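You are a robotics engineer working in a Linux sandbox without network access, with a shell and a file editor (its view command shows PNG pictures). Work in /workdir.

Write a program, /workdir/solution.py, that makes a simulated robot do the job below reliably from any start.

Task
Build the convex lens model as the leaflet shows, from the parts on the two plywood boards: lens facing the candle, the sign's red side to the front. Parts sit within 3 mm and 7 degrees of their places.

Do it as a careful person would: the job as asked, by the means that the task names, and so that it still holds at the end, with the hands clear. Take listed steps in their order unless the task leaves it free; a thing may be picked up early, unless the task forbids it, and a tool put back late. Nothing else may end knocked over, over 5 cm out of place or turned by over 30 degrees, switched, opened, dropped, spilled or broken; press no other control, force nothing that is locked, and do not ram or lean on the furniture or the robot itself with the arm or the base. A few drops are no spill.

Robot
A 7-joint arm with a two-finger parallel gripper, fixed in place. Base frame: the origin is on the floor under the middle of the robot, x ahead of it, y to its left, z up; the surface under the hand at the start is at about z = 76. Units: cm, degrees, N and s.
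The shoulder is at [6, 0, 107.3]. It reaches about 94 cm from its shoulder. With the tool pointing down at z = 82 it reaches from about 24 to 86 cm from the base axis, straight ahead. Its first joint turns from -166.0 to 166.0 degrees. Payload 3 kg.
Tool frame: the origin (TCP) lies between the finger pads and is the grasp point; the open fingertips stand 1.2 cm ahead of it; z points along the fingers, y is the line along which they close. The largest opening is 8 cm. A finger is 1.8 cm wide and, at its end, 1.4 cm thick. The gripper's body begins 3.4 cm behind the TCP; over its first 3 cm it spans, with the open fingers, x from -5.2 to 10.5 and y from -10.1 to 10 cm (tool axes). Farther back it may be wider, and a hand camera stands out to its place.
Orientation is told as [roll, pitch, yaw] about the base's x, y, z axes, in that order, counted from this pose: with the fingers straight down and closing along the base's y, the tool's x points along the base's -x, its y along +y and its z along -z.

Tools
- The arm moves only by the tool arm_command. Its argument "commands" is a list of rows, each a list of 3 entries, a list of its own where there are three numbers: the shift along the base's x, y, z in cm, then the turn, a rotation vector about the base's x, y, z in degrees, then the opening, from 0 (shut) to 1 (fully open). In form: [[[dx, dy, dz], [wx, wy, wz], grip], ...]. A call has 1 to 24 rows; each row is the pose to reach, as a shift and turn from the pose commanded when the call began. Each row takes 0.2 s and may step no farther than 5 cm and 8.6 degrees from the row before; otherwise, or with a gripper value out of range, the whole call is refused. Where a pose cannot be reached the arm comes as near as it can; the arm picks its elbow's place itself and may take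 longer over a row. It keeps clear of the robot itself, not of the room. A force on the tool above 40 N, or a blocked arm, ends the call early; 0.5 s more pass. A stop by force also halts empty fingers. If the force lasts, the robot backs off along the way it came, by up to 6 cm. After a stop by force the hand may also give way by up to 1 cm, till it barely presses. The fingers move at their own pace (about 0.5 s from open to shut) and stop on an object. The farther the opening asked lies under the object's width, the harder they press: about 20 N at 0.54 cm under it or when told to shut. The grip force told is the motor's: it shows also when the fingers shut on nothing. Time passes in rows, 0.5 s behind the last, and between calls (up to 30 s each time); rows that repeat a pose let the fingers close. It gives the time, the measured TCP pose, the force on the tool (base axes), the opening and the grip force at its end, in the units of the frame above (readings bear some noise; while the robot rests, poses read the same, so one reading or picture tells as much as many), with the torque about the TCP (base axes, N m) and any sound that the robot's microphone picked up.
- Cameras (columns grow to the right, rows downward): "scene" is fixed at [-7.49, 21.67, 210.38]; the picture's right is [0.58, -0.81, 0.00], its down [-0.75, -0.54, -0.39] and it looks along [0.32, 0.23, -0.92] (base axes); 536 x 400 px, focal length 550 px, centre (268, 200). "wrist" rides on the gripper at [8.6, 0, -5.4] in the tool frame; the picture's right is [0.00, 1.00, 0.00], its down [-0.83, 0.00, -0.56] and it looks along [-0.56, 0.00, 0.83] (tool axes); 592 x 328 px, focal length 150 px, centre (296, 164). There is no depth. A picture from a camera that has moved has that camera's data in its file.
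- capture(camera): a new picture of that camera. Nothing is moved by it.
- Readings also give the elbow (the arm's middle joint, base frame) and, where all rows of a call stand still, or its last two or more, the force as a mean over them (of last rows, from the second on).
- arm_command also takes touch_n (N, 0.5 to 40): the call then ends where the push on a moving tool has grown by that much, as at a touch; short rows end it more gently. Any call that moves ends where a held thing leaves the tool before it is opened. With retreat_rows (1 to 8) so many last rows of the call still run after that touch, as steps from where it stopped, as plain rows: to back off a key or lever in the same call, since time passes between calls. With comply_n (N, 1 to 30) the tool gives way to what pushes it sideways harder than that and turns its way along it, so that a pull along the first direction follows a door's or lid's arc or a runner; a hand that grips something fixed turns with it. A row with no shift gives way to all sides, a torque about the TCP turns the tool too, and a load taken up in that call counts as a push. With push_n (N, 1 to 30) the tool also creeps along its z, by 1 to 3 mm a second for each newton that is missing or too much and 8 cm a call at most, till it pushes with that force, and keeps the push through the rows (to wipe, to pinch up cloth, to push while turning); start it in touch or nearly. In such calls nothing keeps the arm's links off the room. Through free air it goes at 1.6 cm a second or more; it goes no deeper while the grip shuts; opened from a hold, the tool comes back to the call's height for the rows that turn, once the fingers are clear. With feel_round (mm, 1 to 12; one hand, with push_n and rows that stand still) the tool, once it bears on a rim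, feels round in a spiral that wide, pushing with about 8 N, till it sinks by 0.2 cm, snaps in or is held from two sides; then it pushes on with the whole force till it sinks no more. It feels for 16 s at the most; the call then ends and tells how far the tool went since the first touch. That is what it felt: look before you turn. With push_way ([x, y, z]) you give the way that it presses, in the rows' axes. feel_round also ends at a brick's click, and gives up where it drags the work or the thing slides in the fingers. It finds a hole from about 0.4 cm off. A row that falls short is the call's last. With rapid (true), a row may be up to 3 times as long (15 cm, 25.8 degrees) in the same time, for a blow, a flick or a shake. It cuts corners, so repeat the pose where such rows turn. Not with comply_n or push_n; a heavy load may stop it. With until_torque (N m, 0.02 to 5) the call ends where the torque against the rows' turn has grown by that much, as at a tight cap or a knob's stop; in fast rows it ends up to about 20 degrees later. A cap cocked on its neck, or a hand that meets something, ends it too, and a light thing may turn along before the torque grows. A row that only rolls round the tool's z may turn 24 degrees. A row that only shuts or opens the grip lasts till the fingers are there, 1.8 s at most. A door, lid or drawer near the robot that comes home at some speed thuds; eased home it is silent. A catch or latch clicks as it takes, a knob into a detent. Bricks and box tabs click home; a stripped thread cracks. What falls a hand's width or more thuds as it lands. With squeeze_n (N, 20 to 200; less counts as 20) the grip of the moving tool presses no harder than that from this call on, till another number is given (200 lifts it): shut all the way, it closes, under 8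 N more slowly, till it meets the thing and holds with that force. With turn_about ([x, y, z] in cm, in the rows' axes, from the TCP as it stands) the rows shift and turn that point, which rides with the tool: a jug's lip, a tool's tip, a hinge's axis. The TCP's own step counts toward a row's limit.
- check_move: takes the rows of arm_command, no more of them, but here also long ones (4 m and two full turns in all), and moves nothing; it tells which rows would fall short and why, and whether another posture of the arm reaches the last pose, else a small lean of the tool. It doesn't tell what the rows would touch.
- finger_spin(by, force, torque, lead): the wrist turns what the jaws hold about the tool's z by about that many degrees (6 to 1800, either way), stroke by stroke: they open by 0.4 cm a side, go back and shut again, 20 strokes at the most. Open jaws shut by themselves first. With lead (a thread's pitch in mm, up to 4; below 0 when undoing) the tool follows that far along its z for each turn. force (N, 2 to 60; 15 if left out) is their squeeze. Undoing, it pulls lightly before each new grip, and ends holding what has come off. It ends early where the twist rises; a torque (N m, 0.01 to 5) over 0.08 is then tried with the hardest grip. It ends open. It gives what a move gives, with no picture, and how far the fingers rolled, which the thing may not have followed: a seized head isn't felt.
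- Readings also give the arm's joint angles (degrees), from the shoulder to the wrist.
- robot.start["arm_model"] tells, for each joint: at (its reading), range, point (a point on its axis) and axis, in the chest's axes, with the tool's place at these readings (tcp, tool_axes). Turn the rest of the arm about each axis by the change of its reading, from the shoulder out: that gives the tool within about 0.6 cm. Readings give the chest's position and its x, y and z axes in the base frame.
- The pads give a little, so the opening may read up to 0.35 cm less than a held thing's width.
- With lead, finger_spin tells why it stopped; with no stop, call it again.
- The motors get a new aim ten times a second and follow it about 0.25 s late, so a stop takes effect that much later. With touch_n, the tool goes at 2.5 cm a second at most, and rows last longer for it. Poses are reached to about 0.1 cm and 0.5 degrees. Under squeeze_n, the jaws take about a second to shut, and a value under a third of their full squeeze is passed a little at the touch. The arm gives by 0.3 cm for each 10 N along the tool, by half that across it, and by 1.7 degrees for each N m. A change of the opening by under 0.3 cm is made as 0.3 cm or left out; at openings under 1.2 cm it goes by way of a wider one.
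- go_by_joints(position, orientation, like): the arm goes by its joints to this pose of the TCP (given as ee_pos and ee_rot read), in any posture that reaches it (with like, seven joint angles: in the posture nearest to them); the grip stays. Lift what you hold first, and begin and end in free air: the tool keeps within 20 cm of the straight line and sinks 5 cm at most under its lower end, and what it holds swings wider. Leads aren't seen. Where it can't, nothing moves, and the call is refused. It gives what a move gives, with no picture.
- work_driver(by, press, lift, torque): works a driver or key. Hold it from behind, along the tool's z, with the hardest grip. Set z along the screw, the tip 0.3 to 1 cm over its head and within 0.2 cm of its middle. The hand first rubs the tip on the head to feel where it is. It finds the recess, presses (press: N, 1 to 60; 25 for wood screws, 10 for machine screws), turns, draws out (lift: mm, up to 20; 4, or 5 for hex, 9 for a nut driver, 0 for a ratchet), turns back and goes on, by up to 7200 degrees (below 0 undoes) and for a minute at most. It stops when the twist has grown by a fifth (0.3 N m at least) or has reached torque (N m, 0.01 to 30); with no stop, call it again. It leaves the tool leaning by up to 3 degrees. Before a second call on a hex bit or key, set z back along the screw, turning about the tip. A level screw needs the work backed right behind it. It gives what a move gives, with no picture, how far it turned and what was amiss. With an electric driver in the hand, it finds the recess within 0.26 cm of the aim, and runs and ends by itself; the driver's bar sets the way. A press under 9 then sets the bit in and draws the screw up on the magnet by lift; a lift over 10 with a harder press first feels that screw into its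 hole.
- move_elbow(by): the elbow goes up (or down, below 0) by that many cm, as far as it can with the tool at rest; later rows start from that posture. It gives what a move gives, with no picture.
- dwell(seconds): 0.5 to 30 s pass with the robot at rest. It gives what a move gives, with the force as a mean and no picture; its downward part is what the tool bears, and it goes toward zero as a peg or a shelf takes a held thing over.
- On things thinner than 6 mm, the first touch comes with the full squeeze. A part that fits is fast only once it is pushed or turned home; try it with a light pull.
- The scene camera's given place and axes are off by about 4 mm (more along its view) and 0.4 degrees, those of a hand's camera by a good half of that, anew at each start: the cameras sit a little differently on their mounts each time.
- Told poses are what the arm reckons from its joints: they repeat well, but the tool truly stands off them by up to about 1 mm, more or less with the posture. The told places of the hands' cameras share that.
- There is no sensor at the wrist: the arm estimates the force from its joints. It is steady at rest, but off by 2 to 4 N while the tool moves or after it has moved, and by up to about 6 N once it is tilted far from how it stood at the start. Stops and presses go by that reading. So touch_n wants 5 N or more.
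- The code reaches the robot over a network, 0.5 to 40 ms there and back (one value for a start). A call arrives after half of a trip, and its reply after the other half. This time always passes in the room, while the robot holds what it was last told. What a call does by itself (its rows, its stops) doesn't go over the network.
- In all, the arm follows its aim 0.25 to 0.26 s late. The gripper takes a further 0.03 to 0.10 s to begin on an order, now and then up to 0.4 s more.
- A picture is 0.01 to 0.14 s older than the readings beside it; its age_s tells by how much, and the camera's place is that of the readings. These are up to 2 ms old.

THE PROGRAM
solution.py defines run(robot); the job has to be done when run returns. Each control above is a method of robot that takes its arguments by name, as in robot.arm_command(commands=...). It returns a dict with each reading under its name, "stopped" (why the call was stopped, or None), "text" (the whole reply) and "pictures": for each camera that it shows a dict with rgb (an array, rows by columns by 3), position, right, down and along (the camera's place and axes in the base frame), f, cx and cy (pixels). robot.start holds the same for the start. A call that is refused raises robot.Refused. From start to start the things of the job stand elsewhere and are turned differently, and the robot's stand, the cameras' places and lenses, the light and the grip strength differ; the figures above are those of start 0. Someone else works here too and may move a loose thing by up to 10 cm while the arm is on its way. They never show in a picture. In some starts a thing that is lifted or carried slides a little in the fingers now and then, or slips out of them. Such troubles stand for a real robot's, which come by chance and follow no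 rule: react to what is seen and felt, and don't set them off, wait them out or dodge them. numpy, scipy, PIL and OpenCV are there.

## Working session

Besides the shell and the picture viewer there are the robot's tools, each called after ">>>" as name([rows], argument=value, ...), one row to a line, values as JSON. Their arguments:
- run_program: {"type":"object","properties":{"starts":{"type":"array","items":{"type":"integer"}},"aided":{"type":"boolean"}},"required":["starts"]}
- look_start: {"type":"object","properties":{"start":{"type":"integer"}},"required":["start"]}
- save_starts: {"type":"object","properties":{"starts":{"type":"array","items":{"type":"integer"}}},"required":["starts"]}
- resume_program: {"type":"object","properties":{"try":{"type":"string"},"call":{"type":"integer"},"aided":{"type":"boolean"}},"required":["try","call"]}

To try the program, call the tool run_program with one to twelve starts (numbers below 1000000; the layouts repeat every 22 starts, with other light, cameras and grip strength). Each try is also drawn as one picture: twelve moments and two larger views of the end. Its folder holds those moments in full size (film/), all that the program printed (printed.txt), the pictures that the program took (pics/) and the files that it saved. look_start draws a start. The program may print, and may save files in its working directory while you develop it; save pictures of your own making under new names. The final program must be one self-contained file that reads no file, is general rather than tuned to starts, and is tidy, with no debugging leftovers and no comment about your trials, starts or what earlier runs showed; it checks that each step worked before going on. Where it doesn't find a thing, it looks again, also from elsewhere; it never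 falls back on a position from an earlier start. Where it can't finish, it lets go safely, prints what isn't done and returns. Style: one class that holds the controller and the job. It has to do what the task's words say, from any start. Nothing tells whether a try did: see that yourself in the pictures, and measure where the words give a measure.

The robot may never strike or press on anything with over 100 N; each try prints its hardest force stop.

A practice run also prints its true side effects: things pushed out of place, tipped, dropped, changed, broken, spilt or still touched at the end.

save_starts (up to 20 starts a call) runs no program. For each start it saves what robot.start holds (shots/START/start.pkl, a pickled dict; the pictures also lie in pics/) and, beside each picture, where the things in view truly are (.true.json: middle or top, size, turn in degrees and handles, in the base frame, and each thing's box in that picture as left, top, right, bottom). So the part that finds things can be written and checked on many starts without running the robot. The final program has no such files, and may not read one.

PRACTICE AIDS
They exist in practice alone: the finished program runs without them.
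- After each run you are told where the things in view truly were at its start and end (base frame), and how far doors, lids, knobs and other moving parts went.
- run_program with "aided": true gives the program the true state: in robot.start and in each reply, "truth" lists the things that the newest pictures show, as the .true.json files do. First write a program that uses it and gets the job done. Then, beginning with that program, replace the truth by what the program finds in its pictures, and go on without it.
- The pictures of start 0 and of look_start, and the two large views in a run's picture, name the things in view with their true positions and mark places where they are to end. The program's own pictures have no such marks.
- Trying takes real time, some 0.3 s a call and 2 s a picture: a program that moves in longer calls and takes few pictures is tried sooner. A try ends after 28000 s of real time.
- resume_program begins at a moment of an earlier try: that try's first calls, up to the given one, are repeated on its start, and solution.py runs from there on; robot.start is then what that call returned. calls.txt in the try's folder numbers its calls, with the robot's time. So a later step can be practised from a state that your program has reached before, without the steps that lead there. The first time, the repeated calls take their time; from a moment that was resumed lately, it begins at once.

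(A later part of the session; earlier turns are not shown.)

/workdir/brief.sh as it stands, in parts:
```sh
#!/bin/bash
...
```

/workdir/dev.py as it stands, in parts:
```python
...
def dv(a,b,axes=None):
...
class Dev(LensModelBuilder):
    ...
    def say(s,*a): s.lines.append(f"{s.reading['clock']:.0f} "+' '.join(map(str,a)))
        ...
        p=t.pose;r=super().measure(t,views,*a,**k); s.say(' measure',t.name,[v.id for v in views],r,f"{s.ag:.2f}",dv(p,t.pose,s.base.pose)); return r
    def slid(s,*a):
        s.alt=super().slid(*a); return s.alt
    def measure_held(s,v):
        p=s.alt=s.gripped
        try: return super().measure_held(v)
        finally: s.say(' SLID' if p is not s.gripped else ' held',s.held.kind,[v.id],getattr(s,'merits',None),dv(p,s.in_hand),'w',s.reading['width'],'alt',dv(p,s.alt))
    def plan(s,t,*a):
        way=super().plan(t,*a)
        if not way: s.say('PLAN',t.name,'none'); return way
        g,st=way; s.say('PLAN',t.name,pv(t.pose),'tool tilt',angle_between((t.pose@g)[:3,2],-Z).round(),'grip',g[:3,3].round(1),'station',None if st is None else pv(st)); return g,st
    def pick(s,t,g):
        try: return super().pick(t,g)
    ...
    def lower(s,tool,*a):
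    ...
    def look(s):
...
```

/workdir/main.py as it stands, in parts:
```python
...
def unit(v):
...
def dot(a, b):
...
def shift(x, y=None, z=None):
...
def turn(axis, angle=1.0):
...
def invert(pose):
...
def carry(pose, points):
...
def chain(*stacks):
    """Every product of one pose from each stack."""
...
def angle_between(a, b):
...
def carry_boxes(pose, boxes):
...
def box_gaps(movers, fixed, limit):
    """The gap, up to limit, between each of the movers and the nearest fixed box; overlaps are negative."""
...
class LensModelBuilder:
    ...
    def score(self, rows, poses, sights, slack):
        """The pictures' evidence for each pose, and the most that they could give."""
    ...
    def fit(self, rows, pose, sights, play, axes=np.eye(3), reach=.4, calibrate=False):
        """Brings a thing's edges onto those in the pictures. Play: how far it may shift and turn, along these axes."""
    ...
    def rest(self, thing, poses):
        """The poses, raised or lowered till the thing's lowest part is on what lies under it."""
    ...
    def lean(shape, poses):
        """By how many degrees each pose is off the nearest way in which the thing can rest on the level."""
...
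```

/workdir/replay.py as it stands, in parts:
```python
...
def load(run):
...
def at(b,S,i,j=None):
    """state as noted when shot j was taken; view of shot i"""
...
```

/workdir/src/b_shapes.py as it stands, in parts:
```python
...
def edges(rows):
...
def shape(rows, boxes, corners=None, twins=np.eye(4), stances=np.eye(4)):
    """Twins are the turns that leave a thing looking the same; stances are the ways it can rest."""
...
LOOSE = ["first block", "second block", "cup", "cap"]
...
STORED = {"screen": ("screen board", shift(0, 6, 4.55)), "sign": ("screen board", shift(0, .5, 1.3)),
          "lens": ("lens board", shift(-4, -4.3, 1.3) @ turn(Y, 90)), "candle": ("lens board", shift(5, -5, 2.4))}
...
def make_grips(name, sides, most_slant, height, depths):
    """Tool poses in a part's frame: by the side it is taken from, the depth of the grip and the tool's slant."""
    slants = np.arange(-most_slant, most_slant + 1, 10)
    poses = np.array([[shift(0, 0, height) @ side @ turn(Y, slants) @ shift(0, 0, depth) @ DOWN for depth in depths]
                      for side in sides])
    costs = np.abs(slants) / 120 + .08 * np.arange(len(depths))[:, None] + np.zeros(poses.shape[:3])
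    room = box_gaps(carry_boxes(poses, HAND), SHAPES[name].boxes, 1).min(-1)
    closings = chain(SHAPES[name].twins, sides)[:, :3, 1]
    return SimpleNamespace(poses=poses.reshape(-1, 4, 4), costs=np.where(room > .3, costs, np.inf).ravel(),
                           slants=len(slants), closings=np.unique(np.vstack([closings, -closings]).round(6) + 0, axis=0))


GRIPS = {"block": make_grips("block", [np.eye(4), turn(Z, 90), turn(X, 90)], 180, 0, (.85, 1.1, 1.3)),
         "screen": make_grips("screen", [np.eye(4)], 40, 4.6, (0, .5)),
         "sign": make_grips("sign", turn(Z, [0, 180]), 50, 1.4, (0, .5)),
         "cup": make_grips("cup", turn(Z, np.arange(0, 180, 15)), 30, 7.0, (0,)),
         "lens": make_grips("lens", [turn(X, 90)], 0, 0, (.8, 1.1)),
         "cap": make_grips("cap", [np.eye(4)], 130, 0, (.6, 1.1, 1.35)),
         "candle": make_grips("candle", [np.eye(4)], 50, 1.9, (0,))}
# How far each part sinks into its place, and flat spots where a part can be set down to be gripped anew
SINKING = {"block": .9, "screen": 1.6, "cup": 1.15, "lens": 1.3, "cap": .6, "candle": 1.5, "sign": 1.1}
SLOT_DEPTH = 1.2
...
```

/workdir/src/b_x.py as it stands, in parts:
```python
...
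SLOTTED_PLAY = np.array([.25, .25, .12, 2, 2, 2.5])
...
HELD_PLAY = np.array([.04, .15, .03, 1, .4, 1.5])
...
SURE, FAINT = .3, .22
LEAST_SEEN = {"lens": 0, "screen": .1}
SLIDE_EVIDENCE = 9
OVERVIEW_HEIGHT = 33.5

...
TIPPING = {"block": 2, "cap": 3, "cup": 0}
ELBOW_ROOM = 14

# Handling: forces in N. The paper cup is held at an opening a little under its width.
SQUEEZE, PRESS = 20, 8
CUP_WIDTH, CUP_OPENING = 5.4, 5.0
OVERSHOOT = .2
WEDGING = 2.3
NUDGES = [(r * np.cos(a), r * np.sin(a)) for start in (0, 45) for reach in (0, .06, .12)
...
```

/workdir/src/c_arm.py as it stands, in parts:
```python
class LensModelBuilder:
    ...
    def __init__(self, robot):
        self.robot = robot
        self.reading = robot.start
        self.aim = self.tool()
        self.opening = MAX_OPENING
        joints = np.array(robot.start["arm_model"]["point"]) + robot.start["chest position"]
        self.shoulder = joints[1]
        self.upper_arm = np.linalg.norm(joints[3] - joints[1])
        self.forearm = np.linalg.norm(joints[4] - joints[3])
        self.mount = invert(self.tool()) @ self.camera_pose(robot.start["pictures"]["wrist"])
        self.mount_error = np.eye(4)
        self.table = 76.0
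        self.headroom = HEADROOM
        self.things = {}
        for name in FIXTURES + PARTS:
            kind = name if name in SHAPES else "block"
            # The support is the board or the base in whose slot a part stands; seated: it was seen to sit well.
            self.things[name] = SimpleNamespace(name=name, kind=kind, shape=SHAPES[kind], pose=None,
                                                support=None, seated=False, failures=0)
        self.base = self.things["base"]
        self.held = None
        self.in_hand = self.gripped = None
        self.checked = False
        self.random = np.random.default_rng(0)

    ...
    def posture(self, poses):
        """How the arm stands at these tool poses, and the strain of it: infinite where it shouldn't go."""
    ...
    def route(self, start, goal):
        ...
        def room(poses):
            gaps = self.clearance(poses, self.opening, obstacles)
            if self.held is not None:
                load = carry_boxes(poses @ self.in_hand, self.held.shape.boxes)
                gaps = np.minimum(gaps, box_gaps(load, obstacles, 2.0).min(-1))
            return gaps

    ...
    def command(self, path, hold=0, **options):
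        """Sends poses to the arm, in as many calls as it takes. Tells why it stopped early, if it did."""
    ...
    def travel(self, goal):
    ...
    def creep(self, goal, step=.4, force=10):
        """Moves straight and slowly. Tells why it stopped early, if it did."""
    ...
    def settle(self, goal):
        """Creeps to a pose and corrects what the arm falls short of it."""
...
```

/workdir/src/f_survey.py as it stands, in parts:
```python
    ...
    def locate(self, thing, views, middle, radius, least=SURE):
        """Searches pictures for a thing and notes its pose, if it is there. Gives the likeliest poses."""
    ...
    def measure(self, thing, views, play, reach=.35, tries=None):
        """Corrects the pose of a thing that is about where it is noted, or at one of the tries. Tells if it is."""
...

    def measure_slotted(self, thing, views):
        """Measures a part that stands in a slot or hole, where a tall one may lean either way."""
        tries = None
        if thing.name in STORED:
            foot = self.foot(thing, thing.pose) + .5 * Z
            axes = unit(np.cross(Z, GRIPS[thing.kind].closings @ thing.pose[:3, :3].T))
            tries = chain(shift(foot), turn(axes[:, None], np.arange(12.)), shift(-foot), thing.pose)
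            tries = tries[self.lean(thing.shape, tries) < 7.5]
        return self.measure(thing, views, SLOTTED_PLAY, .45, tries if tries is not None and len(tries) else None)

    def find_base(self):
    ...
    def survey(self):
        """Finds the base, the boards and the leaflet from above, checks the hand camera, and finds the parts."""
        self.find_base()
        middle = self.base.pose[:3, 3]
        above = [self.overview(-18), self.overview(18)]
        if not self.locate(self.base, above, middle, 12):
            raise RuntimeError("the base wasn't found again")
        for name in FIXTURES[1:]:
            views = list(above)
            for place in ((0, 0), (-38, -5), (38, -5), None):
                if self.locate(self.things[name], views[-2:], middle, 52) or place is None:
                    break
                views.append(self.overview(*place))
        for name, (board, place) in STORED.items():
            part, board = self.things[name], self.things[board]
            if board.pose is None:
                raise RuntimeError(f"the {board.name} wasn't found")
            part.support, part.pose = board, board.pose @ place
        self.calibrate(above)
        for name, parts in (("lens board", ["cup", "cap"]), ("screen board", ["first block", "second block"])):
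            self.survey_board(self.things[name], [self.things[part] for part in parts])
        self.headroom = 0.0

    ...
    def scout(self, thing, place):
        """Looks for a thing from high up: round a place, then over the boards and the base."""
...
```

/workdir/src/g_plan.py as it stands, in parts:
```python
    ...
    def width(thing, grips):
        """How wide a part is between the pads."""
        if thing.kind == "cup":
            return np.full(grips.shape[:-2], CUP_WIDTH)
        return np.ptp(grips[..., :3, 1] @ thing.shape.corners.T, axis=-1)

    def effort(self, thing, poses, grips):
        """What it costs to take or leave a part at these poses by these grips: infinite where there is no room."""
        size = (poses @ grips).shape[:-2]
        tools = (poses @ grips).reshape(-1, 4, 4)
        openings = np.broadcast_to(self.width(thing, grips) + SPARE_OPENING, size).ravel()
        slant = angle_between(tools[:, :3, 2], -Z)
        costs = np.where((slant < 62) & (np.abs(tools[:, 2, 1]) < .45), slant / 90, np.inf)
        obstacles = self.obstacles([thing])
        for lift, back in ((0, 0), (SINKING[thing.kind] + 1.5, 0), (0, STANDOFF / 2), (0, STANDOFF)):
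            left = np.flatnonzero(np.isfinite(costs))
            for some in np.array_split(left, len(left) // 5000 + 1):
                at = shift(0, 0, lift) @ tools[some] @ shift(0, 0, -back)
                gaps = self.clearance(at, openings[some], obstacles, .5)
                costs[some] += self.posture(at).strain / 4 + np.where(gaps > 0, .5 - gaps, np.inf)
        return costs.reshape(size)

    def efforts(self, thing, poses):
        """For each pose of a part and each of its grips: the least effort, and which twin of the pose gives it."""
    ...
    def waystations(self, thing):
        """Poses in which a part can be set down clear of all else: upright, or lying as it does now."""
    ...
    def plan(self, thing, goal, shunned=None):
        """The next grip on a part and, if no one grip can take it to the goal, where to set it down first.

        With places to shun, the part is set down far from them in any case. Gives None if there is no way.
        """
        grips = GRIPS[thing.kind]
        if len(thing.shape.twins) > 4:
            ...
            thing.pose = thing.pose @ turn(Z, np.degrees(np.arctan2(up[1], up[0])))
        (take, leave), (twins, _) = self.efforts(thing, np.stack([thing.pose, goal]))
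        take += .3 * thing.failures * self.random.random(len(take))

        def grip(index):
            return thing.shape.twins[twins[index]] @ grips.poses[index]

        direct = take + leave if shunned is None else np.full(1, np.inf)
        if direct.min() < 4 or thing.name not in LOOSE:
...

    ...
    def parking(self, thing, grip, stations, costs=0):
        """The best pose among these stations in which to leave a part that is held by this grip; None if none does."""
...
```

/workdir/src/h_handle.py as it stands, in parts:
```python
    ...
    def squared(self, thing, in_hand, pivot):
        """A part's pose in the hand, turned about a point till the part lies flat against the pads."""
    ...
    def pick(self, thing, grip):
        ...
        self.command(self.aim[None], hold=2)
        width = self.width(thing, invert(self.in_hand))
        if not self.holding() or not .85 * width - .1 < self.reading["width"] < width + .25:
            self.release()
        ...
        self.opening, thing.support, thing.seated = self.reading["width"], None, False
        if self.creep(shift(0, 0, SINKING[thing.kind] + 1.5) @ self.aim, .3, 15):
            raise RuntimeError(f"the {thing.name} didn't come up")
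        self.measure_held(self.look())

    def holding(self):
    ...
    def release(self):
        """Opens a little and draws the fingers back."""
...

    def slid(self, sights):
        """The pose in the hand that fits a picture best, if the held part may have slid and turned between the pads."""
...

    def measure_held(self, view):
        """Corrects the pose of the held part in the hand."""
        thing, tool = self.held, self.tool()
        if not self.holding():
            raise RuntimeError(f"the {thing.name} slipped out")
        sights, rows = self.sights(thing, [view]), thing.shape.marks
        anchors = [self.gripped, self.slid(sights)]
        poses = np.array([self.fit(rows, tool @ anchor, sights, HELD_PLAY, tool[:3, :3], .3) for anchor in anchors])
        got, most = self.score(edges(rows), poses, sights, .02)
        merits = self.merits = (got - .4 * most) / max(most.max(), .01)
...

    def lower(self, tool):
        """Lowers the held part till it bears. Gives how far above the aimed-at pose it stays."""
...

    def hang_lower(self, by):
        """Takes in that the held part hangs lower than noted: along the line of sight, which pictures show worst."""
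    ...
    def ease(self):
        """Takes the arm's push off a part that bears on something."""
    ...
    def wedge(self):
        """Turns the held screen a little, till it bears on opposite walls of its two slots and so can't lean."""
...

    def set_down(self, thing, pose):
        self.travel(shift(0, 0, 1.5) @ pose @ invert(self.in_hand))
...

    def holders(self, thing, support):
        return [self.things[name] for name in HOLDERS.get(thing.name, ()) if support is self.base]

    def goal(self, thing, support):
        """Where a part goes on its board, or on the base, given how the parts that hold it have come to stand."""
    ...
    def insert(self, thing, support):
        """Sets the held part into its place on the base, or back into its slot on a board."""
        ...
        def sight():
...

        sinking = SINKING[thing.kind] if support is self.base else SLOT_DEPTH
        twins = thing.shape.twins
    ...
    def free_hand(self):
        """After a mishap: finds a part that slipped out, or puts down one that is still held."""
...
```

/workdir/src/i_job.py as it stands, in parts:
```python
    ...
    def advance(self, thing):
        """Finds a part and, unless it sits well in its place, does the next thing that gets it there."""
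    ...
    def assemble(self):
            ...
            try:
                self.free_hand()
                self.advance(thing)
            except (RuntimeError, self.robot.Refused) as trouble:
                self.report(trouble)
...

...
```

```bash
cd /workdir && cp -r src src_v2 && python3 - <<'P'
import re
def sub(f,a,b,n=1):
    s=open(f).read(); assert a in s,(f,a); open(f,'w').write(s.replace(a,b) if n==0 else s.replace(a,b,n))
# grips
sub('src/b_shapes.py','''    costs = np.abs(slants) / 120 + .08 * np.arange(len(depths))[:, None] + np.zeros(poses.shape[:3])
''','''    off_centre = np.linalg.norm(np.array(sides)[:, None, None, :3, 3], axis=-1)
    costs = np.abs(slants) / 120 + .15 * np.subtract(depths, depths[0])[:, None] + off_centre / 8
''')
sub('src/b_shapes.py','make_grips("screen", [np.eye(4)], 40, 4.6, (0, .5))','make_grips("screen", shift([0, -2.3, 2.3, -4.5, 4.5], 0, 0), 60, 4.6, (0, .5))')
sub('src/b_shapes.py','make_grips("candle", [np.eye(4)], 50, 1.9, (0,))','make_grips("candle", [np.eye(4)], 50, 1.9, (0, 1.3))')
# leaflet
sub('src/f_survey.py','''                if self.locate(self.things[name], views[-2:], middle, 52) or place is None:''','''                if self.locate(self.things[name], views[-2:], middle, 52, LEAST_SEEN.get(name, SURE)) or place is None:''')
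sub('src/b_x.py','LEAST_SEEN = {"lens": 0, "screen": .1}\nSLIDE_EVIDENCE = 9\n','LEAST_SEEN = {"lens": 0, "screen": .1, "leaflet": .17}\n')
# leanings
sub('src/f_survey.py','''    def measure_slotted(self, thing, views):
        """Measures a part that stands in a slot or hole, where a tall one may lean either way."""
        tries = None
        if thing.name in STORED:
            foot = self.foot(thing, thing.pose) + .5 * Z
            axes = unit(np.cross(Z, GRIPS[thing.kind].closings @ thing.pose[:3, :3].T))
            tries = chain(shift(foot), turn(axes[:, None], np.arange(12.)), shift(-foot), thing.pose)
            tries = tries[self.lean(thing.shape, tries) < 7.5]
        return self.measure(thing, views, SLOTTED_PLAY, .45, tries if tries is not None and len(tries) else None)
''','''    def leanings(self, thing, most):
        """The noted pose of a tall part in its slot or hole, then others that lean by up to so many degrees."""
        foot = self.foot(thing, thing.pose) + .5 * Z
        axes = unit(np.cross(Z, GRIPS[thing.kind].closings @ thing.pose[:3, :3].T))
        poses = chain(shift(foot), turn(axes[:, None], np.arange(1., 12)), shift(-foot), thing.pose)
        return np.concatenate([thing.pose[None], poses[self.lean(thing.shape, poses) < most]])

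    def measure_slotted(self, thing, views):
        return self.measure(thing, views, SLOTTED_PLAY, .45, self.leanings(thing, 7.5) if thing.name in STORED else None)
''')
sub('src/g_plan.py','''        return np.ptp(grips[..., :3, 1] @ thing.shape.corners.T, axis=-1)
''','''        return 2 * np.abs(carry(invert(grips), thing.shape.corners)[..., 1]).max(-1)
''')
sub('src/g_plan.py','''        costs = np.where((slant < 62) & (np.abs(tools[:, 2, 1]) < .45), slant / 90, np.inf)
''','''        low_camera = np.maximum(LEAST_CAMERA_HEIGHT - tools[:, 2, :3] @ self.mount[:3, 3], 0)
        costs = np.where((slant < 62) & (np.abs(tools[:, 2, 1]) < .45), slant / 90 + .7 * low_camera, np.inf)
''')
sub('src/g_plan.py','''(SINKING[thing.kind] + 1.5, 0)''','''(SINKING[thing.kind] + HOVER, 0)''')
sub('src/g_plan.py','''        (take, leave), (twins, _) = self.efforts(thing, np.stack([thing.pose, goal]))
        take += .3 * thing.failures * self.random.random(len(take))

        def grip(index):
            return thing.shape.twins[twins[index]] @ grips.poses[index]

''','''        # The closing fingers can tip the screen to any lean that its slot allows.
        starts = self.leanings(thing, 4.5) if thing.kind == "screen" and thing.support else thing.pose[None]
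        costs, twins = self.efforts(thing, np.concatenate([starts, goal[None]]))
        takes, leave = costs[:-1] + angle_between(starts[:, None, :3, 2], thing.pose[:3, 2]) / 8, costs[-1]
        take = takes.min(0) + .3 * thing.failures * self.random.random(len(leave))

        def grip(index):
            start = takes[:, index].argmin()
            return invert(thing.pose) @ starts[start] @ thing.shape.twins[twins[start, index]] @ grips.poses[index]

''')
sub('src/b_x.py','ELBOW_ROOM = 14\n','ELBOW_ROOM = 14\nLEAST_CAMERA_HEIGHT = 3.5\n')
sub('src/b_x.py','''OVERSHOOT = .2
''','''# A carried part may slide down in the fingers by SAG, so it is brought no nearer than HOVER at speed.
SAG, HOVER, OVERSHOOT = 1.8, 3.0, .2
''')
s=open('src/b_x.py').read()
s=re.sub(r'NUDGES = .*?\n.*?\n','''# Where a part is tried round its place: along the pads, then along the line on which they close
NUDGES = [(0, 0), (0, 0), (.08, 0), (-.08, 0), (0, .06), (0, -.06), (.16, 0), (-.16, 0), (0, .12), (0, -.12),
          (.1, .07), (-.1, -.07), (-.1, .07), (.1, -.07)]
''',s,1,re.S); open('src/b_x.py','w').write(s)
sub('src/c_arm.py','''                load = carry_boxes(poses @ self.in_hand, self.held.shape.boxes)
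                gaps = np.minimum(gaps, box_gaps(load, obstacles, 2.0).min(-1))
''','''                load = carry_boxes(shift(0, 0, [[0], [-SAG]]) @ poses @ self.in_hand, self.held.shape.boxes)
                gaps = np.minimum(gaps, box_gaps(load, obstacles, 2.0).min((0, -1)))
''')
sub('src/c_arm.py','''        self.in_hand = self.gripped = None
''','''        self.in_hand = self.gripped = self.destination = None
''')
s=open('src/h_handle.py').read()
a=s.index('    def slid(self'); b=s.index('    def lower(self')
s=s[:a]+'''    def measure_held(self, view):
        """Corrects the pose of the held part in the hand."""
        thing, tool = self.held, self.tool()
        if not self.holding():
            raise RuntimeError(f"the {thing.name} slipped out")
        pose = self.fit(thing.shape.marks, tool @ self.gripped, self.sights(thing, [view]), HELD_PLAY, tool[:3, :3], .3)
        self.in_hand = self.squared(thing, invert(tool) @ pose, carry(invert(tool), [self.foot(thing, pose)])[0])

'''+s[b:]
a=s.index('    def set_down(self'); b=s.index('    def holders(self')
s=s[:a]+'''    def touch_down(self, thing, pose):
        """Lowers the held part onto a flat spot. Gives by how much it hangs lower in the hand than noted."""
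        self.travel(shift(0, 0, HOVER) @ pose @ invert(self.in_hand))
        self.measure_held(self.look())
        sag = self.lower(self.rest(thing, self.tool() @ self.in_hand) @ invert(self.in_hand))
        self.ease()
        self.gripped = self.in_hand = shift(-sag * self.tool()[2, :3]) @ self.in_hand
        return sag

    def set_down(self, thing, pose):
        self.touch_down(thing, pose)
        self.release()

    def lift(self, thing):
        if self.creep(shift(0, 0, SINKING[thing.kind] + HOVER) @ self.aim, .3, 15):
            raise RuntimeError(f"the {thing.name} didn't come up")

    def find_in_hand(self, thing):
        """Finds how far a part that has slid, and whose height in the hand is felt, went sideways and turned."""
        sights, tool = self.sights(thing, [self.look()]), self.tool()
        rows, slides, count = edges(thing.shape.marks), np.zeros((1, 2)), 600
        bottom = carry(tool @ self.in_hand, thing.shape.corners)[:, 2].min()
        for scale in (1, .3, .1, .04):
            slides = (slides[:, None] + scale * self.random.normal(size=(count, 2))).reshape(-1, 2)
            poses = (shift(.5 * slides[:, :1] * unit(np.cross(tool[:3, 1], Z))) @ tool
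                     @ turn(Y, 6 * slides[:, 1]) @ self.in_hand)
            poses = shift(0, 0, bottom - carry(poses, thing.shape.corners)[..., 2].min(-1)) @ poses
            got, most = self.score(rows, poses, sights, .15 * scale)
            order = np.argsort(.01 * dot(slides, slides) - (got - .4 * most) / max(np.median(most), .1))
            slides, count = slides[order[:15]], 20
        self.gripped = self.in_hand = invert(tool) @ poses[order[0]]

'''+s[b:]
a=s.index('        sinking = SINKING[thing.kind] if support')
s=s[:a]+'''        self.destination = support
        sinking = SINKING[thing.kind] if support is self.base else SLOT_DEPTH
        twins = thing.shape.twins
        twin = twins[self.effort(thing, self.goal(thing, support) @ twins, invert(self.in_hand)).argmin()]
        self.travel(tool(sinking + HOVER))
        sight()
        self.creep(tool(sinking + SAG + .4))
        if self.creep(tool(sinking + .5), .2, PRESS):
            raise RuntimeError(f"the {thing.name} hangs lower in the hand than it did")
        across = unit(self.aim[:3, 1] * (1, 1, 0))
        for nudge in NUDGES:
            sight()
            self.settle(shift(nudge @ np.array([np.cross(across, Z), across])) @ tool(sinking + .2))
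            left = self.lower(tool(0))
            if left < .4 * sinking:
                self.ease()
                if thing.kind == "screen" and support is self.base:
                    self.wedge()
                self.release()
                thing.support = support
                return
            if left > sinking + .3:
                break
            if left > sinking - .15:
                self.hang_lower(left - sinking)
            self.creep(shift(0, 0, .5 + max(sinking - left, 0)) @ self.tool())
        raise RuntimeError(f"the {thing.name} doesn't go into its place")

    def recover(self, thing):
        """After a mishap: finds a part that slipped out, or puts down one that is still held."""
        self.command(self.aim[None], hold=3)
        if not self.holding():
            self.held, self.opening, thing.pose = None, 2.0, self.rest(thing, self.tool() @ self.in_hand)
            self.scout(thing, thing.pose[:3, 3])
            return
        self.lift(thing)
        thing.pose = self.tool() @ self.in_hand
        station = self.parking(thing, invert(self.in_hand), self.waystations(thing))
        if station is None:
            raise RuntimeError(f"there is no room to put the {thing.name} down")
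        if thing.name in LOOSE:
            self.set_down(thing, station)
            return
        slid = self.touch_down(thing, station) > .2
        self.lift(thing)
        if slid:
            self.find_in_hand(thing)
        self.insert(thing, self.destination if slid else self.things[STORED[thing.name][0]])
'''
s=s.replace('''        if self.creep(shift(0, 0, SINKING[thing.kind] + 1.5) @ self.aim, .3, 15):
            raise RuntimeError(f"the {thing.name} didn't come up")
        self.measure_held(self.look())
''','''        self.lift(thing)
        self.measure_held(self.look())
''')
s=s.replace('''        width = self.width(thing, invert(self.in_hand))
        if not self.holding() or''','''        width = self.width(thing, invert(self.in_hand))
        if not self.holding() or''')
open('src/h_handle.py','w').write(s)
sub('src/h_handle.py','''        self.destination = support
''','')
sub('src/i_job.py','''        self.checked = False
        self.pick''','''        self.checked, self.destination = False, support
        self.pick''')
sub('src/i_job.py','''                self.free_hand()
                self.advance(thing)
''','''                if self.held is None:
                    self.advance(thing)
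                else:
                    self.recover(self.held)
''')
sub('src/i_job.py','''                self.free_hand()
''','''                self.recover(self.held)
''')
# dev
s=open('dev.py').read()
a=s.index('    def slid('); b=s.index('    def plan(')
s=s[:a]+'''    def measure_held(s,v):
        p=s.gripped
        try: return super().measure_held(v)
        finally: s.say(' held',s.held.kind,[v.id],dv(p,s.in_hand),'w',s.reading['width'])
    def find_in_hand(s,t):
        p=s.gripped; super().find_in_hand(t); s.say(' SLID',t.kind,dv(p,s.in_hand))
    def touch_down(s,*a):
        r=super().touch_down(*a); s.say(' sag',round(r,2)); return r
'''+s[b:]
open('dev.py','w').write(s)
P
./build.sh; cat > t11.py <<'P'
from replay import *
b,S=load('024_start10')
at(b,S,len(S)-2); b.held=None
t=b.things['screen']; t0=time.time()
print(t.pose.round(2), t.support.name)
w=b.plan(t,b.goal(t,b.base)); print(time.time()-t0)
g=w[0]; print(g.round(2), b.width(t,g), b.posture(t.pose@g).strain, angle_between((t.pose@g)[:3,2],-Z))
P
sed -i '1i import time' t11.py; python3 t11.py
```

```text
[[ 0.8   0.6  -0.02 17.74]
 [-0.6   0.8  -0.02 86.26]
 [-0.    0.03  1.   82.14]
 [ 0.    0.    0.    1.  ]] screen board
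0.06412196159362793
[[-0.77 -0.   -0.64  2.62]
 [-0.02  1.    0.03 -0.36]
 [ 0.64  0.03 -0.77  4.98]
 [ 0.    0.    0.    1.  ]] 1.068279184432961 1.4671875580359481 40.23712385465917<stdin>:65: DeprecationWarning: 'count' is passed as positional argument
```

>>> run_program(starts=[10,11,12,13,14,15,6], aided=true)

```text
start 10: the program ran to its end; ended at 760 s after 365 calls; force stops 0; side effects: none; picture: runs/025_start10/film.png
truly, at the start (base frame, cm): lens model base middle [43.2, 65.0, 77.8], turned -47.0 degrees; slotted block middle [6.4, 76.4, 79.2], turned -173.0 degrees; slotted block middle [11.3, 69.3, 77.2], turned 57.0 degrees; white screen board middle [17.7, 86.3, 82.1], turned -37.0 degrees; red title sign middle [14.5, 82.0, 78.9], turned -37.0 degrees; slit paper cup middle [59.8, 41.3, 81.4], turned 64.0 degrees; round glass lens middle [52.7, 32.8, 78.9], turned -130.0 degrees; green bottle cap middle [70.3, 38.6, 77.5], turned 142.0 degrees; yellow candle middle [59.3, 26.5, 80.0], turned 140.0 degrees; lens parts board middle [58.6, 33.6, 76.8], turned -40.0 degrees
truly, at the end (base frame, cm): lens model base middle [43.2, 65.0, 77.8], turned -47.0 degrees; slotted block middle [30.4, 73.6, 79.1], turned 133.0 degrees; slotted block middle [35.4, 78.3, 79.1], turned 132.0 degrees; white screen board middle [32.9, 75.9, 84.8], turned -137.0 degrees; red title sign middle [44.2, 56.8, 79.8], turned -46.0 degrees; slit paper cup middle [42.9, 65.4, 82.2], turned 43.0 degrees; round glass lens middle [43.0, 65.5, 86.7], turned -137.0 degrees; green bottle cap middle [52.9, 54.9, 78.7], turned 54.0 degrees; yellow candle middle [53.0, 54.9, 81.7], turned 163.0 degrees
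truly, parts that move: lighter trigger slides from 0 (shut) to 8 (open) mm: -0 at the start, -0 to -0 on the way, -0 at the end
The model is built.

start 11: the program ran to its end; ended at 659 s after 326 calls; force stops 0; side effects: none; picture: runs/025_start11/film.png
truly, at the start (base frame, cm): lens model base middle [32.4, 49.2, 77.8], turned -52.0 degrees; slotted block middle [18.8, 68.2, 79.2], turned -25.0 degrees; slotted block middle [2.3, 75.7, 79.2], turned -27.0 degrees; white screen board middle [14.3, 76.3, 82.1], turned -41.0 degrees; red title sign middle [10.8, 72.3, 78.9], turned -41.0 degrees; slit paper cup middle [63.1, 30.6, 80.8], turned -159.0 degrees; round glass lens middle [48.2, 24.7, 78.9], turned -144.0 degrees; green bottle cap middle [55.7, 21.2, 78.5], turned 43.0 degrees; yellow candle middle [52.9, 17.0, 80.0], turned 126.0 degrees; lens parts board middle [54.0, 24.0, 76.8], turned -54.0 degrees; lens model leaflet middle [66.6, 55.4, 90.8], turned -47.0 degrees
truly, at the end (base frame, cm): lens model base middle [32.4, 49.2, 77.8], turned -52.0 degrees; slotted block middle [20.6, 59.0, 79.1], turned -54.0 degrees; slotted block middle [26.0, 63.1, 79.1], turned -53.0 degrees; white screen board middle [23.2, 61.0, 84.8], turned -143.0 degrees; red title sign middle [32.5, 41.0, 79.8], turned -52.0 degrees; slit paper cup middle [32.1, 49.4, 82.2], turned 37.0 degrees; round glass lens middle [32.0, 49.5, 86.7], turned 28.0 degrees; green bottle cap middle [40.9, 38.1, 78.7], turned -137.0 degrees; yellow candle middle [40.8, 38.0, 81.7], turned 8.0 degrees
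truly, parts that move: lighter trigger slides from 0 (shut) to 8 (open) mm: -0 at the start, -0 to -0 on the way, -0 at the end; matchbox tray slides from 0 (shut) to 98 (open) mm: 0 at the start, 0 to 0 on the way, 0 at the end
The model is built.

start 12: the program ran to its end; ended at 1241 s after 661 calls; force stops 0; side effects: none; picture: runs/025_start12/film.png
truly, at the start (base frame, cm): lens model base middle [28.8, 51.6, 77.8], turned -44.0 degrees; slotted block middle [7.5, 65.7, 77.2], turned -37.0 degrees; slotted block middle [-0.3, 66.6, 79.2], turned -53.0 degrees; white screen board middle [4.7, 81.1, 82.1], turned -44.0 degrees; red title sign middle [1.0, 77.3, 78.9], turned -44.0 degrees; slit paper cup middle [50.7, 37.4, 81.4], turned 17.0 degrees; round glass lens middle [42.5, 27.3, 78.9], turned -129.0 degrees; green bottle cap middle [34.9, 24.0, 77.5], turned 137.0 degrees; yellow candle middle [49.0, 21.1, 80.0], turned 141.0 degrees; lens parts board middle [48.4, 28.1, 76.8], turned -39.0 degrees
truly, at the end (base frame, cm): lens model base middle [28.9, 51.5, 77.8], turned -45.0 degrees; slotted block middle [20.7, 64.4, 79.1], turned 134.0 degrees; slotted block middle [15.8, 59.6, 79.1], turned 135.0 degrees; white screen board middle [18.3, 62.1, 84.8], turned 45.0 degrees; red title sign middle [30.0, 43.2, 79.8], turned -45.0 degrees; slit paper cup middle [28.6, 51.7, 82.2], turned -136.0 degrees; round glass lens middle [28.6, 51.6, 86.7], turned -135.0 degrees; green bottle cap middle [38.9, 41.5, 78.7], turned -158.0 degrees; yellow candle middle [38.9, 41.5, 81.7], turned 31.0 degrees
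truly, parts that move: lighter trigger slides from 0 (shut) to 8 (open) mm: -0 at the start, -0 to -0 on the way, -0 at the end; matchbox tray slides from 0 (shut) to 98 (open) mm: 0 at the start, 0 to 0 on the way, 0 at the end
The model is built.

start 13: the program ran to its end; ended at 847 s after 398 calls; force stops 0; side effects: none; picture: runs/025_start13/film.png
truly, at the start (base frame, cm): lens model base middle [32.2, 55.4, 77.8], turned -60.0 degrees; slotted block middle [10.5, 68.2, 79.2], turned -46.0 degrees; slotted block middle [17.5, 77.4, 77.2], turned 129.0 degrees; white screen board middle [9.0, 78.8, 82.1], turned -52.0 degrees; red title sign middle [4.8, 75.6, 78.9], turned -52.0 degrees; slit paper cup middle [60.4, 32.3, 81.4], turned 13.0 degrees; round glass lens middle [46.0, 27.6, 78.9], turned -127.0 degrees; green bottle cap middle [53.9, 25.4, 78.5], turned 145.0 degrees; yellow candle middle [52.7, 21.7, 80.0], turned 143.0 degrees; screen parts board middle [4.4, 75.3, 76.8], turned -52.0 degrees
truly, at the end (base frame, cm): lens model base middle [32.2, 55.4, 77.8], turned -60.0 degrees; slotted block middle [27.8, 70.2, 79.1], turned 120.0 degrees; slotted block middle [21.8, 66.7, 79.1], turned -59.0 degrees; white screen board middle [24.9, 68.3, 84.8], turned 30.0 degrees; red title sign middle [31.2, 47.2, 79.8], turned -60.0 degrees; slit paper cup middle [32.1, 55.9, 82.2], turned 30.0 degrees; round glass lens middle [32.0, 55.9, 86.7], turned 30.0 degrees; green bottle cap middle [39.3, 43.3, 78.7], turned -123.0 degrees; yellow candle middle [39.3, 43.4, 81.7], turned 36.0 degrees
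truly, parts that move: lighter trigger slides from 0 (shut) to 8 (open) mm: -0 at the start, -0 to -0 on the way, -0 at the end; matchbox tray slides from 0 (shut) to 98 (open) mm: 0 at the start, 0 to 0 on the way, 0 at the end
The model is built.

start 14: the program ran to its end; ended at 615 s after 299 calls; force stops 0; side effects: none; picture: runs/025_start14/film.png
truly, at the start (base frame, cm): lens model base middle [47.4, 57.4, 77.8], turned -34.0 degrees; slotted block middle [28.6, 73.4, 79.2], turned 132.0 degrees; slotted block middle [11.1, 79.5, 79.2], turned -111.0 degrees; white screen board middle [23.7, 81.3, 82.1], turned -39.0 degrees; red title sign middle [20.3, 77.2, 78.9], turned -39.0 degrees; slit paper cup middle [66.7, 37.7, 81.4], turned -62.0 degrees; round glass lens middle [58.3, 29.9, 78.9], turned -139.0 degrees; green bottle cap middle [70.1, 25.6, 78.5], turned -144.0 degrees; yellow candle middle [63.7, 22.7, 80.0], turned 131.0 degrees
truly, at the end (base frame, cm): lens model base middle [47.4, 57.4, 77.8], turned -34.0 degrees; slotted block middle [33.0, 63.0, 79.1], turned 145.0 degrees; slotted block middle [36.9, 68.6, 79.1], turned -35.0 degrees; white screen board middle [35.0, 65.9, 84.8], turned -125.0 degrees; red title sign middle [50.0, 49.6, 79.8], turned -34.0 degrees; slit paper cup middle [47.1, 57.7, 82.2], turned -123.0 degrees; round glass lens middle [46.9, 57.7, 86.7], turned 49.0 degrees; green bottle cap middle [59.1, 49.6, 78.7], turned 139.0 degrees; yellow candle middle [59.1, 49.6, 81.7], turned -38.0 degrees; lens parts board middle [64.2, 29.8, 76.8], turned -49.0 degrees
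truly, parts that move: lighter trigger slides from 0 (shut) to 8 (open) mm: -0 at the start, -0 to -0 on the way, -0 at the end; matchbox tray slides from 0 (shut) to 98 (open) mm: 0 at the start, 0 to 0 on the way, 0 at the end
The model is built.

start 15: the program ran to its end; ended at 729 s after 346 calls; force stops 0; side effects: none; picture: runs/025_start15/film.png
truly, at the start (base frame, cm): lens model base middle [40.5, 56.9, 77.8], turned -44.0 degrees; slotted block middle [8.9, 79.5, 79.2], turned -112.0 degrees; slotted block middle [18.4, 68.9, 79.2], turned -168.0 degrees; white screen board middle [20.1, 79.5, 82.1], turned -43.0 degrees; red title sign middle [16.5, 75.6, 78.9], turned -43.0 degrees; slit paper cup middle [61.5, 42.9, 81.4], turned 133.0 degrees; round glass lens middle [55.6, 32.5, 78.9], turned -133.0 degrees; green bottle cap middle [75.0, 34.5, 77.7], turned 81.0 degrees; yellow candle middle [61.8, 25.9, 80.0], turned 137.0 degrees; lens parts board middle [61.5, 32.9, 76.8], turned -43.0 degrees
truly, at the end (base frame, cm): lens model base middle [40.5, 56.9, 77.8], turned -44.0 degrees; slotted block middle [27.3, 64.9, 79.1], turned -45.0 degrees; slotted block middle [32.1, 69.8, 79.1], turned -45.0 degrees; white screen board middle [29.8, 67.4, 84.8], turned -135.0 degrees; red title sign middle [41.7, 48.8, 79.8], turned -44.0 degrees; slit paper cup middle [40.1, 57.3, 82.2], turned 46.0 degrees; round glass lens middle [40.0, 57.2, 86.7], turned 47.0 degrees; green bottle cap middle [50.5, 47.1, 78.7], turned -115.0 degrees; yellow candle middle [50.5, 47.1, 81.7], turned -122.0 degrees
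truly, parts that move: lighter trigger slides from 0 (shut) to 8 (open) mm: -0 at the start, -0 to -0 on the way, -0 at the end
The model is built.

start 6: the program ran to its end; ended at 1794 s after 640 calls; force stops 0; side effects: none; picture: runs/025_start6/film.png
truly, at the start (base frame, cm): lens model base middle [40.7, 49.6, 77.8], turned 161.0 degrees; slotted block middle [22.3, 69.8, 79.2], turned -108.0 degrees; slotted block middle [10.5, 70.8, 79.2], turned -20.0 degrees; white screen board middle [20.1, 80.7, 82.1], turned -45.0 degrees; red title sign middle [16.3, 77.0, 78.9], turned -45.0 degrees; slit paper cup middle [66.6, 34.5, 81.4], turned 40.0 degrees; round glass lens middle [59.8, 29.5, 78.9], turned -140.0 degrees; green bottle cap middle [61.7, 25.0, 78.5], turned 166.0 degrees; yellow candle middle [65.1, 22.2, 80.0], turned 130.0 degrees
truly, at the end (base frame, cm): lens model base middle [40.6, 49.0, 77.8], turned 159.0 degrees; slotted block middle [53.4, 40.4, 79.1], turned 160.0 degrees; slotted block middle [55.8, 46.8, 79.1], turned -20.0 degrees; white screen board middle [54.6, 43.7, 84.8], turned -110.0 degrees; red title sign middle [16.3, 77.0, 78.9], turned -45.0 degrees; slit paper cup middle [41.1, 48.8, 82.2], turned 66.0 degrees; round glass lens middle [59.8, 29.5, 78.9], turned -140.0 degrees; green bottle cap middle [61.7, 25.0, 78.5], turned 166.0 degrees; yellow candle middle [65.1, 22.2, 80.0], turned 130.0 degrees
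truly, parts that move: lighter trigger slides from 0 (shut) to 8 (open) mm: -0 at the start, -0 to -0 on the way, -0 at the end; matchbox tray slides from 0 (shut) to 98 (open) mm: 0 at the start, 0 to 0 on the way, 0 at the end
Not in place: cup, lens, cap, candle, sign
```

```bash
cd /workdir && ./brief.sh 025 30
```

```text
== runs/025_start6 felt 78.44 seen 78.36 lowers 22 stations 0 1794 END cpu 599 shots 204
315 TROUBLE the second block doesn't go into its place
513 INSPECT cup False [0.17 1.42] [ 0.15 -0.03  0.15]
561 INSPECT cup False [0.21 2.08] [-0.01  0.15  0.22]
610 INSPECT cup False [0.2  1.73] [-0.06 -0.12  0.23]
625 TROUBLE the cup didn't come up
708 TROUBLE the cup wasn't found
927 TROUBLE the cup wasn't found
1028 TROUBLE the cup wasn't found
1313 TROUBLE the cup wasn't found
1422 TROUBLE the cup wasn't found
1531 TROUBLE the cup wasn't found
1780 TROUBLE the cup wasn't found
1780 TROUBLE the cup couldn't be set in its place
1794 NOT DONE cup
1794 NOT DONE lens
1794 NOT DONE cap
1794 NOT DONE candle
1794 NOT DONE sign
   in-hand change 204 second [0.1  0.07 0.5 ]
   in-hand change 493 cup [0.15 0.05 0.5 ]
   in-hand change 528 cup [-0.27  0.12  0.17]
   in-hand change 536 cup [ 0.16 -0.15  0.51]
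   in-hand change 591 cup [-0.03 -0.02  0.33]
== runs/025_start10 felt 78.41 seen 78.64 lowers 11 stations 2 760 END cpu 96 shots 107
338 INSPECT screen False [0.3  2.57] [-0.3   0.01  0.13]
== runs/025_start11 felt 78.44 seen 78.14 lowers 9 stations 0 659 END cpu 83 shots 97
268 INSPECT screen False [0.25 1.78] [-0.23 -0.04  0.15]
== runs/025_start12 felt 78.36 seen 78.69 lowers 40 stations 3 1240 END cpu 133 shots 188
119 TROUBLE things have moved round the first block
258 TROUBLE the first block doesn't go into its place
448 INSPECT screen False [0.23 1.33] [-0.22 -0.01  0.15]
569 TROUBLE the screen doesn't go into its place
587  SLID screen d[ 0.1  0.  -3.2]mm r[ 0.   3.4 -0. ]
615 INSPECT screen False [0.5  1.79] [-0.05 -0.2   0.54]
615 INSPECT second block False [0.21 0.59] [-0.04 -0.07  0.28]
626 INSPECT second block False [0.26 0.68] [-0.02 -0.23  0.19]
1118 INSPECT lens False [0.14 5.62] [-0.03 -0.13  0.1 ]
1136 INSPECT lens False [0.16 7.51] [-0.03 -0.16  0.06]
1183 INSPECT lens False [0.27 3.99] [ 0.1  -0.25  0.09]
1183 INSPECT cup False [0.18 1.21] [ 0.09 -0.16  0.09]
   in-hand change 158 first [-0.07  0.02  0.63]
   in-hand change 211 first [-0.03  0.02  0.39]
   in-hand change 469 screen [-0.02 -0.07  1.95]
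   in-hand change 842 lens [0.08 0.03 0.53]
== runs/025_start13 felt 78.41 seen 78.2 lowers 12 stations 2 847 END cpu 106 shots 120
411 INSPECT screen False [0.42 3.54] [-0.41 -0.01  0.16]
466 INSPECT screen False [0.29 0.42] [-0.15  0.23  0.18]
== runs/025_start14 felt 78.45 seen 78.35 lowers 9 stations 0 615 END cpu 84 shots 93
== runs/025_start15 felt 78.38 seen 78.29 lowers 11 stations 1 729 END cpu 93 shots 106
140 TROUBLE the first block hangs lower in the hand than it did
   in-hand change 131 first [-0.39 -0.14  0.93]
   in-hand change 489 cap [ 0.18  0.24 -0.21]
```

>>> run_program(starts=[16,17,18,19,20,21], aided=true)

```text
start 16: the program ran to its end; ended at 567 s after 275 calls; force stops 0; side effects: none; picture: runs/026_start16/film.png
truly, at the start (base frame, cm): lens model base middle [47.5, 50.7, 77.8], turned -40.0 degrees; slotted block middle [15.0, 75.0, 79.2], turned -156.0 degrees; slotted block middle [24.2, 70.1, 79.2], turned 74.0 degrees; white screen board middle [31.0, 77.7, 82.1], turned -45.0 degrees; red title sign middle [27.3, 74.0, 78.9], turned -45.0 degrees; slit paper cup middle [67.9, 34.5, 81.4], turned 24.0 degrees; round glass lens middle [63.4, 23.4, 78.9], turned -122.0 degrees; green bottle cap middle [72.1, 24.9, 78.5], turned -34.0 degrees; yellow candle middle [70.6, 18.0, 80.0], turned 148.0 degrees; lens parts board middle [69.1, 24.9, 76.8], turned -32.0 degrees
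truly, at the end (base frame, cm): lens model base middle [47.5, 50.7, 77.8], turned -40.0 degrees; slotted block middle [38.1, 62.9, 79.1], turned -39.0 degrees; slotted block middle [33.8, 57.7, 79.1], turned 141.0 degrees; white screen board middle [36.1, 60.5, 84.8], turned -129.0 degrees; red title sign middle [49.2, 42.6, 79.8], turned -40.0 degrees; slit paper cup middle [47.1, 51.0, 82.2], turned 50.0 degrees; round glass lens middle [47.1, 51.0, 86.7], turned 50.0 degrees; green bottle cap middle [58.1, 41.7, 78.7], turned -19.0 degrees; yellow candle middle [58.1, 41.7, 81.7], turned -59.0 degrees
truly, parts that move: lighter trigger slides from 0 (shut) to 8 (open) mm: -0 at the start, -0 to -0 on the way, -0 at the end; matchbox tray slides from 0 (shut) to 98 (open) mm: 0 at the start, 0 to 0 on the way, 0 at the end
The model is built.

start 17: the program ran to its end; ended at 2104 s after 1020 calls; force stops 0; side effects: none; picture: runs/026_start17/film.png
truly, at the start (base frame, cm): lens model base middle [24.2, 48.6, 77.8], turned 149.0 degrees; slotted block middle [-6.7, 67.9, 77.2], turned 106.0 degrees; slotted block middle [1.2, 74.1, 79.2], turned 85.0 degrees; white screen board middle [8.5, 79.0, 82.1], turned -43.0 degrees; red title sign middle [4.9, 75.1, 78.9], turned -43.0 degrees; slit paper cup middle [49.1, 36.3, 81.4], turned -139.0 degrees; round glass lens middle [43.1, 28.7, 78.9], turned -136.0 degrees; green bottle cap middle [59.5, 27.7, 78.5], turned 52.0 degrees; yellow candle middle [48.9, 21.7, 80.0], turned 134.0 degrees; screen parts board middle [4.5, 74.8, 76.8], turned -43.0 degrees
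truly, at the end (base frame, cm): lens model base middle [24.1, 48.4, 77.8], turned 148.0 degrees; slotted block middle [35.1, 37.6, 79.1], turned -31.0 degrees; slotted block middle [38.6, 43.4, 79.1], turned 149.0 degrees; white screen board middle [36.8, 40.4, 84.8], turned -121.0 degrees; red title sign middle [21.1, 56.1, 79.8], turned 148.0 degrees; slit paper cup middle [24.5, 48.1, 82.2], turned 54.0 degrees; round glass lens middle [43.1, 28.5, 78.9], turned 80.0 degrees; green bottle cap middle [12.2, 55.7, 78.7], turned 45.0 degrees; yellow candle middle [12.2, 55.7, 81.7], turned 176.0 degrees
truly, parts that move: lighter trigger slides from 0 (shut) to 8 (open) mm: -0 at the start, -0 to -0 on the way, -0 at the end; matchbox tray slides from 0 (shut) to 98 (open) mm: 0 at the start, 0 to 0 on the way, 0 at the end
Not in place: cup, lens

start 18: the program ran to its end; ended at 900 s after 463 calls; force stops 0; side effects: none; picture: runs/026_start18/film.png
truly, at the start (base frame, cm): lens model base middle [44.3, 60.6, 77.8], turned -59.0 degrees; slotted block middle [7.5, 80.2, 79.2], turned -61.0 degrees; slotted block middle [24.7, 74.2, 79.2], turned -27.0 degrees; white screen board middle [23.8, 83.9, 82.1], turned -44.0 degrees; red title sign middle [20.1, 80.1, 78.9], turned -44.0 degrees; slit paper cup middle [65.5, 40.8, 81.4], turned -180.0 degrees; round glass lens middle [56.7, 33.5, 78.9], turned -140.0 degrees; green bottle cap middle [75.3, 35.6, 77.6], turned 132.0 degrees; yellow candle middle [62.0, 26.2, 80.0], turned 130.0 degrees; lens parts board middle [62.6, 33.3, 76.8], turned -50.0 degrees
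truly, at the end (base frame, cm): lens model base middle [44.3, 60.6, 77.8], turned -59.0 degrees; slotted block middle [33.7, 71.7, 79.1], turned -58.0 degrees; slotted block middle [39.5, 75.3, 79.1], turned 122.0 degrees; white screen board middle [36.6, 73.5, 84.8], turned -148.0 degrees; red title sign middle [43.4, 52.4, 79.8], turned -59.0 degrees; slit paper cup middle [43.9, 61.1, 82.2], turned 31.0 degrees; round glass lens middle [43.9, 61.1, 86.7], turned 32.0 degrees; green bottle cap middle [51.4, 48.5, 78.7], turned 164.0 degrees; yellow candle middle [51.4, 48.5, 81.7], turned -174.0 degrees; screen parts board middle [19.7, 79.7, 76.8], turned -44.0 degrees
truly, parts that move: lighter trigger slides from 0 (shut) to 8 (open) mm: -0 at the start, -0 to -0 on the way, -0 at the end; matchbox tray slides from 0 (shut) to 98 (open) mm: 0 at the start, 0 to 0 on the way, 0 at the end
The model is built.

start 19: the program ran to its end; ended at 608 s after 294 calls; force stops 0; side effects: none; picture: runs/026_start19/film.png
truly, at the start (base frame, cm): lens model base middle [30.3, 42.8, 77.8], turned -45.0 degrees; slotted block middle [1.5, 70.4, 79.2], turned 158.0 degrees; slotted block middle [-1.8, 59.7, 77.2], turned 80.0 degrees; white screen board middle [13.8, 69.9, 82.1], turned -45.0 degrees; red title sign middle [10.1, 66.2, 78.9], turned -45.0 degrees; slit paper cup middle [53.9, 30.0, 81.4], turned -62.0 degrees; round glass lens middle [46.9, 21.8, 78.9], turned -140.0 degrees; green bottle cap middle [57.5, 21.4, 78.5], turned -129.0 degrees; yellow candle middle [52.2, 14.6, 80.0], turned 130.0 degrees; lens parts board middle [52.8, 21.6, 76.8], turned -50.0 degrees; lens model leaflet middle [70.4, 48.1,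 90.8], turned -43.0 degrees
truly, at the end (base frame, cm): lens model base middle [30.3, 42.9, 77.8], turned -45.0 degrees; slotted block middle [22.0, 55.8, 79.1], turned 136.0 degrees; slotted block middle [17.3, 51.0, 79.1], turned -44.0 degrees; white screen board middle [19.8, 53.5, 84.8], turned 46.0 degrees; red title sign middle [31.6, 34.7, 79.8], turned -44.0 degrees; slit paper cup middle [29.9, 43.3, 82.2], turned 46.0 degrees; round glass lens middle [29.9, 43.2, 86.7], turned 48.0 degrees; green bottle cap middle [40.2, 33.1, 78.7], turned 73.0 degrees; yellow candle middle [40.2, 33.1, 81.7], turned -73.0 degrees
truly, parts that move: lighter trigger slides from 0 (shut) to 8 (open) mm: -0 at the start, -0 to -0 on the way, -0 at the end; matchbox tray slides from 0 (shut) to 98 (open) mm: 0 at the start, 0 to 0 on the way, 0 at the end
The model is built.

start 20: the program ran to its end; ended at 684 s after 328 calls; force stops 0; side effects: none; picture: runs/026_start20/film.png
truly, at the start (base frame, cm): lens model base middle [58.4, 16.1, 77.8], turned -88.0 degrees; slotted block middle [53.6, 47.2, 79.2], turned -116.0 degrees; slotted block middle [61.1, 58.6, 77.2], turned 177.0 degrees; white screen board middle [63.2, 46.2, 82.1], turned -92.0 degrees; red title sign middle [57.9, 46.4, 78.9], turned -92.0 degrees; slit paper cup middle [63.7, -19.3, 81.4], turned -151.0 degrees; round glass lens middle [52.5, -11.0, 78.9], turned -176.0 degrees; green bottle cap middle [49.2, -16.1, 78.5], turned 48.0 degrees; yellow candle middle [52.6, -20.0, 80.0], turned 94.0 degrees
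truly, at the end (base frame, cm): lens model base middle [58.4, 16.1, 77.8], turned -88.0 degrees; slotted block middle [54.4, 31.0, 79.1], turned -89.0 degrees; slotted block middle [61.3, 31.2, 79.1], turned -89.0 degrees; white screen board middle [57.9, 31.0, 84.8], turned 2.0 degrees; red title sign middle [53.5, 9.3, 79.8], turned -88.0 degrees; slit paper cup middle [58.5, 16.6, 82.2], turned -178.0 degrees; round glass lens middle [58.6, 16.6, 86.7], turned -178.0 degrees; green bottle cap middle [59.0, 2.1, 78.7], turned -105.0 degrees; yellow candle middle [59.0, 2.1, 81.7], turned -175.0 degrees
truly, parts that move: lighter trigger slides from 0 (shut) to 8 (open) mm: -0 at the start, -0 to -0 on the way, -0 at the end; matchbox tray slides from 0 (shut) to 98 (open) mm: 0 at the start, 0 to 0 on the way, 0 at the end
The model is built.

start 21: the program ran to its end; ended at 684 s after 342 calls; force stops 0; side effects: none; picture: runs/026_start21/film.png
truly, at the start (base frame, cm): lens model base middle [35.2, 53.1, 77.8], turned -36.0 degrees; slotted block middle [3.5, 64.2, 79.2], turned 140.0 degrees; slotted block middle [8.7, 58.9, 77.2], turned 24.0 degrees; white screen board middle [6.3, 74.3, 82.1], turned -44.0 degrees; red title sign middle [2.6, 70.5, 78.9], turned -44.0 degrees; slit paper cup middle [51.6, 31.4, 81.4], turned 18.0 degrees; round glass lens middle [44.7, 22.4, 78.9], turned -139.0 degrees; green bottle cap middle [62.4, 24.3, 77.7], turned -95.0 degrees; yellow candle middle [50.2, 15.2, 80.0], turned 131.0 degrees; lens parts board middle [50.6, 22.3, 76.8], turned -49.0 degrees; lens model leaflet middle [63.4, 57.1, 90.8], turned -46.0 degrees
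truly, at the end (base frame, cm): lens model base middle [35.2, 53.1, 77.8], turned -36.0 degrees; slotted block middle [21.1, 59.2, 79.1], turned -37.0 degrees; slotted block middle [25.1, 64.7, 79.1], turned 143.0 degrees; white screen board middle [23.0, 61.8, 84.8], turned -126.0 degrees; red title sign middle [37.6, 45.2, 79.8], turned -36.0 degrees; slit paper cup middle [34.8, 53.4, 82.2], turned 54.0 degrees; round glass lens middle [34.8, 53.4, 86.7], turned 53.0 degrees; green bottle cap middle [46.5, 45.0, 78.7], turned -16.0 degrees; yellow candle middle [46.5, 45.0, 81.7], turned 92.0 degrees; lens parts board middle [50.6, 22.3, 76.8], turned -49.0 degrees
truly, parts that move: lighter trigger slides from 0 (shut) to 8 (open) mm: -0 at the start, -0 to -0 on the way, -0 at the end; matchbox tray slides from 0 (shut) to 98 (open) mm: 0 at the start, 0 to 0 on the way, 0 at the end
The model is built.
```

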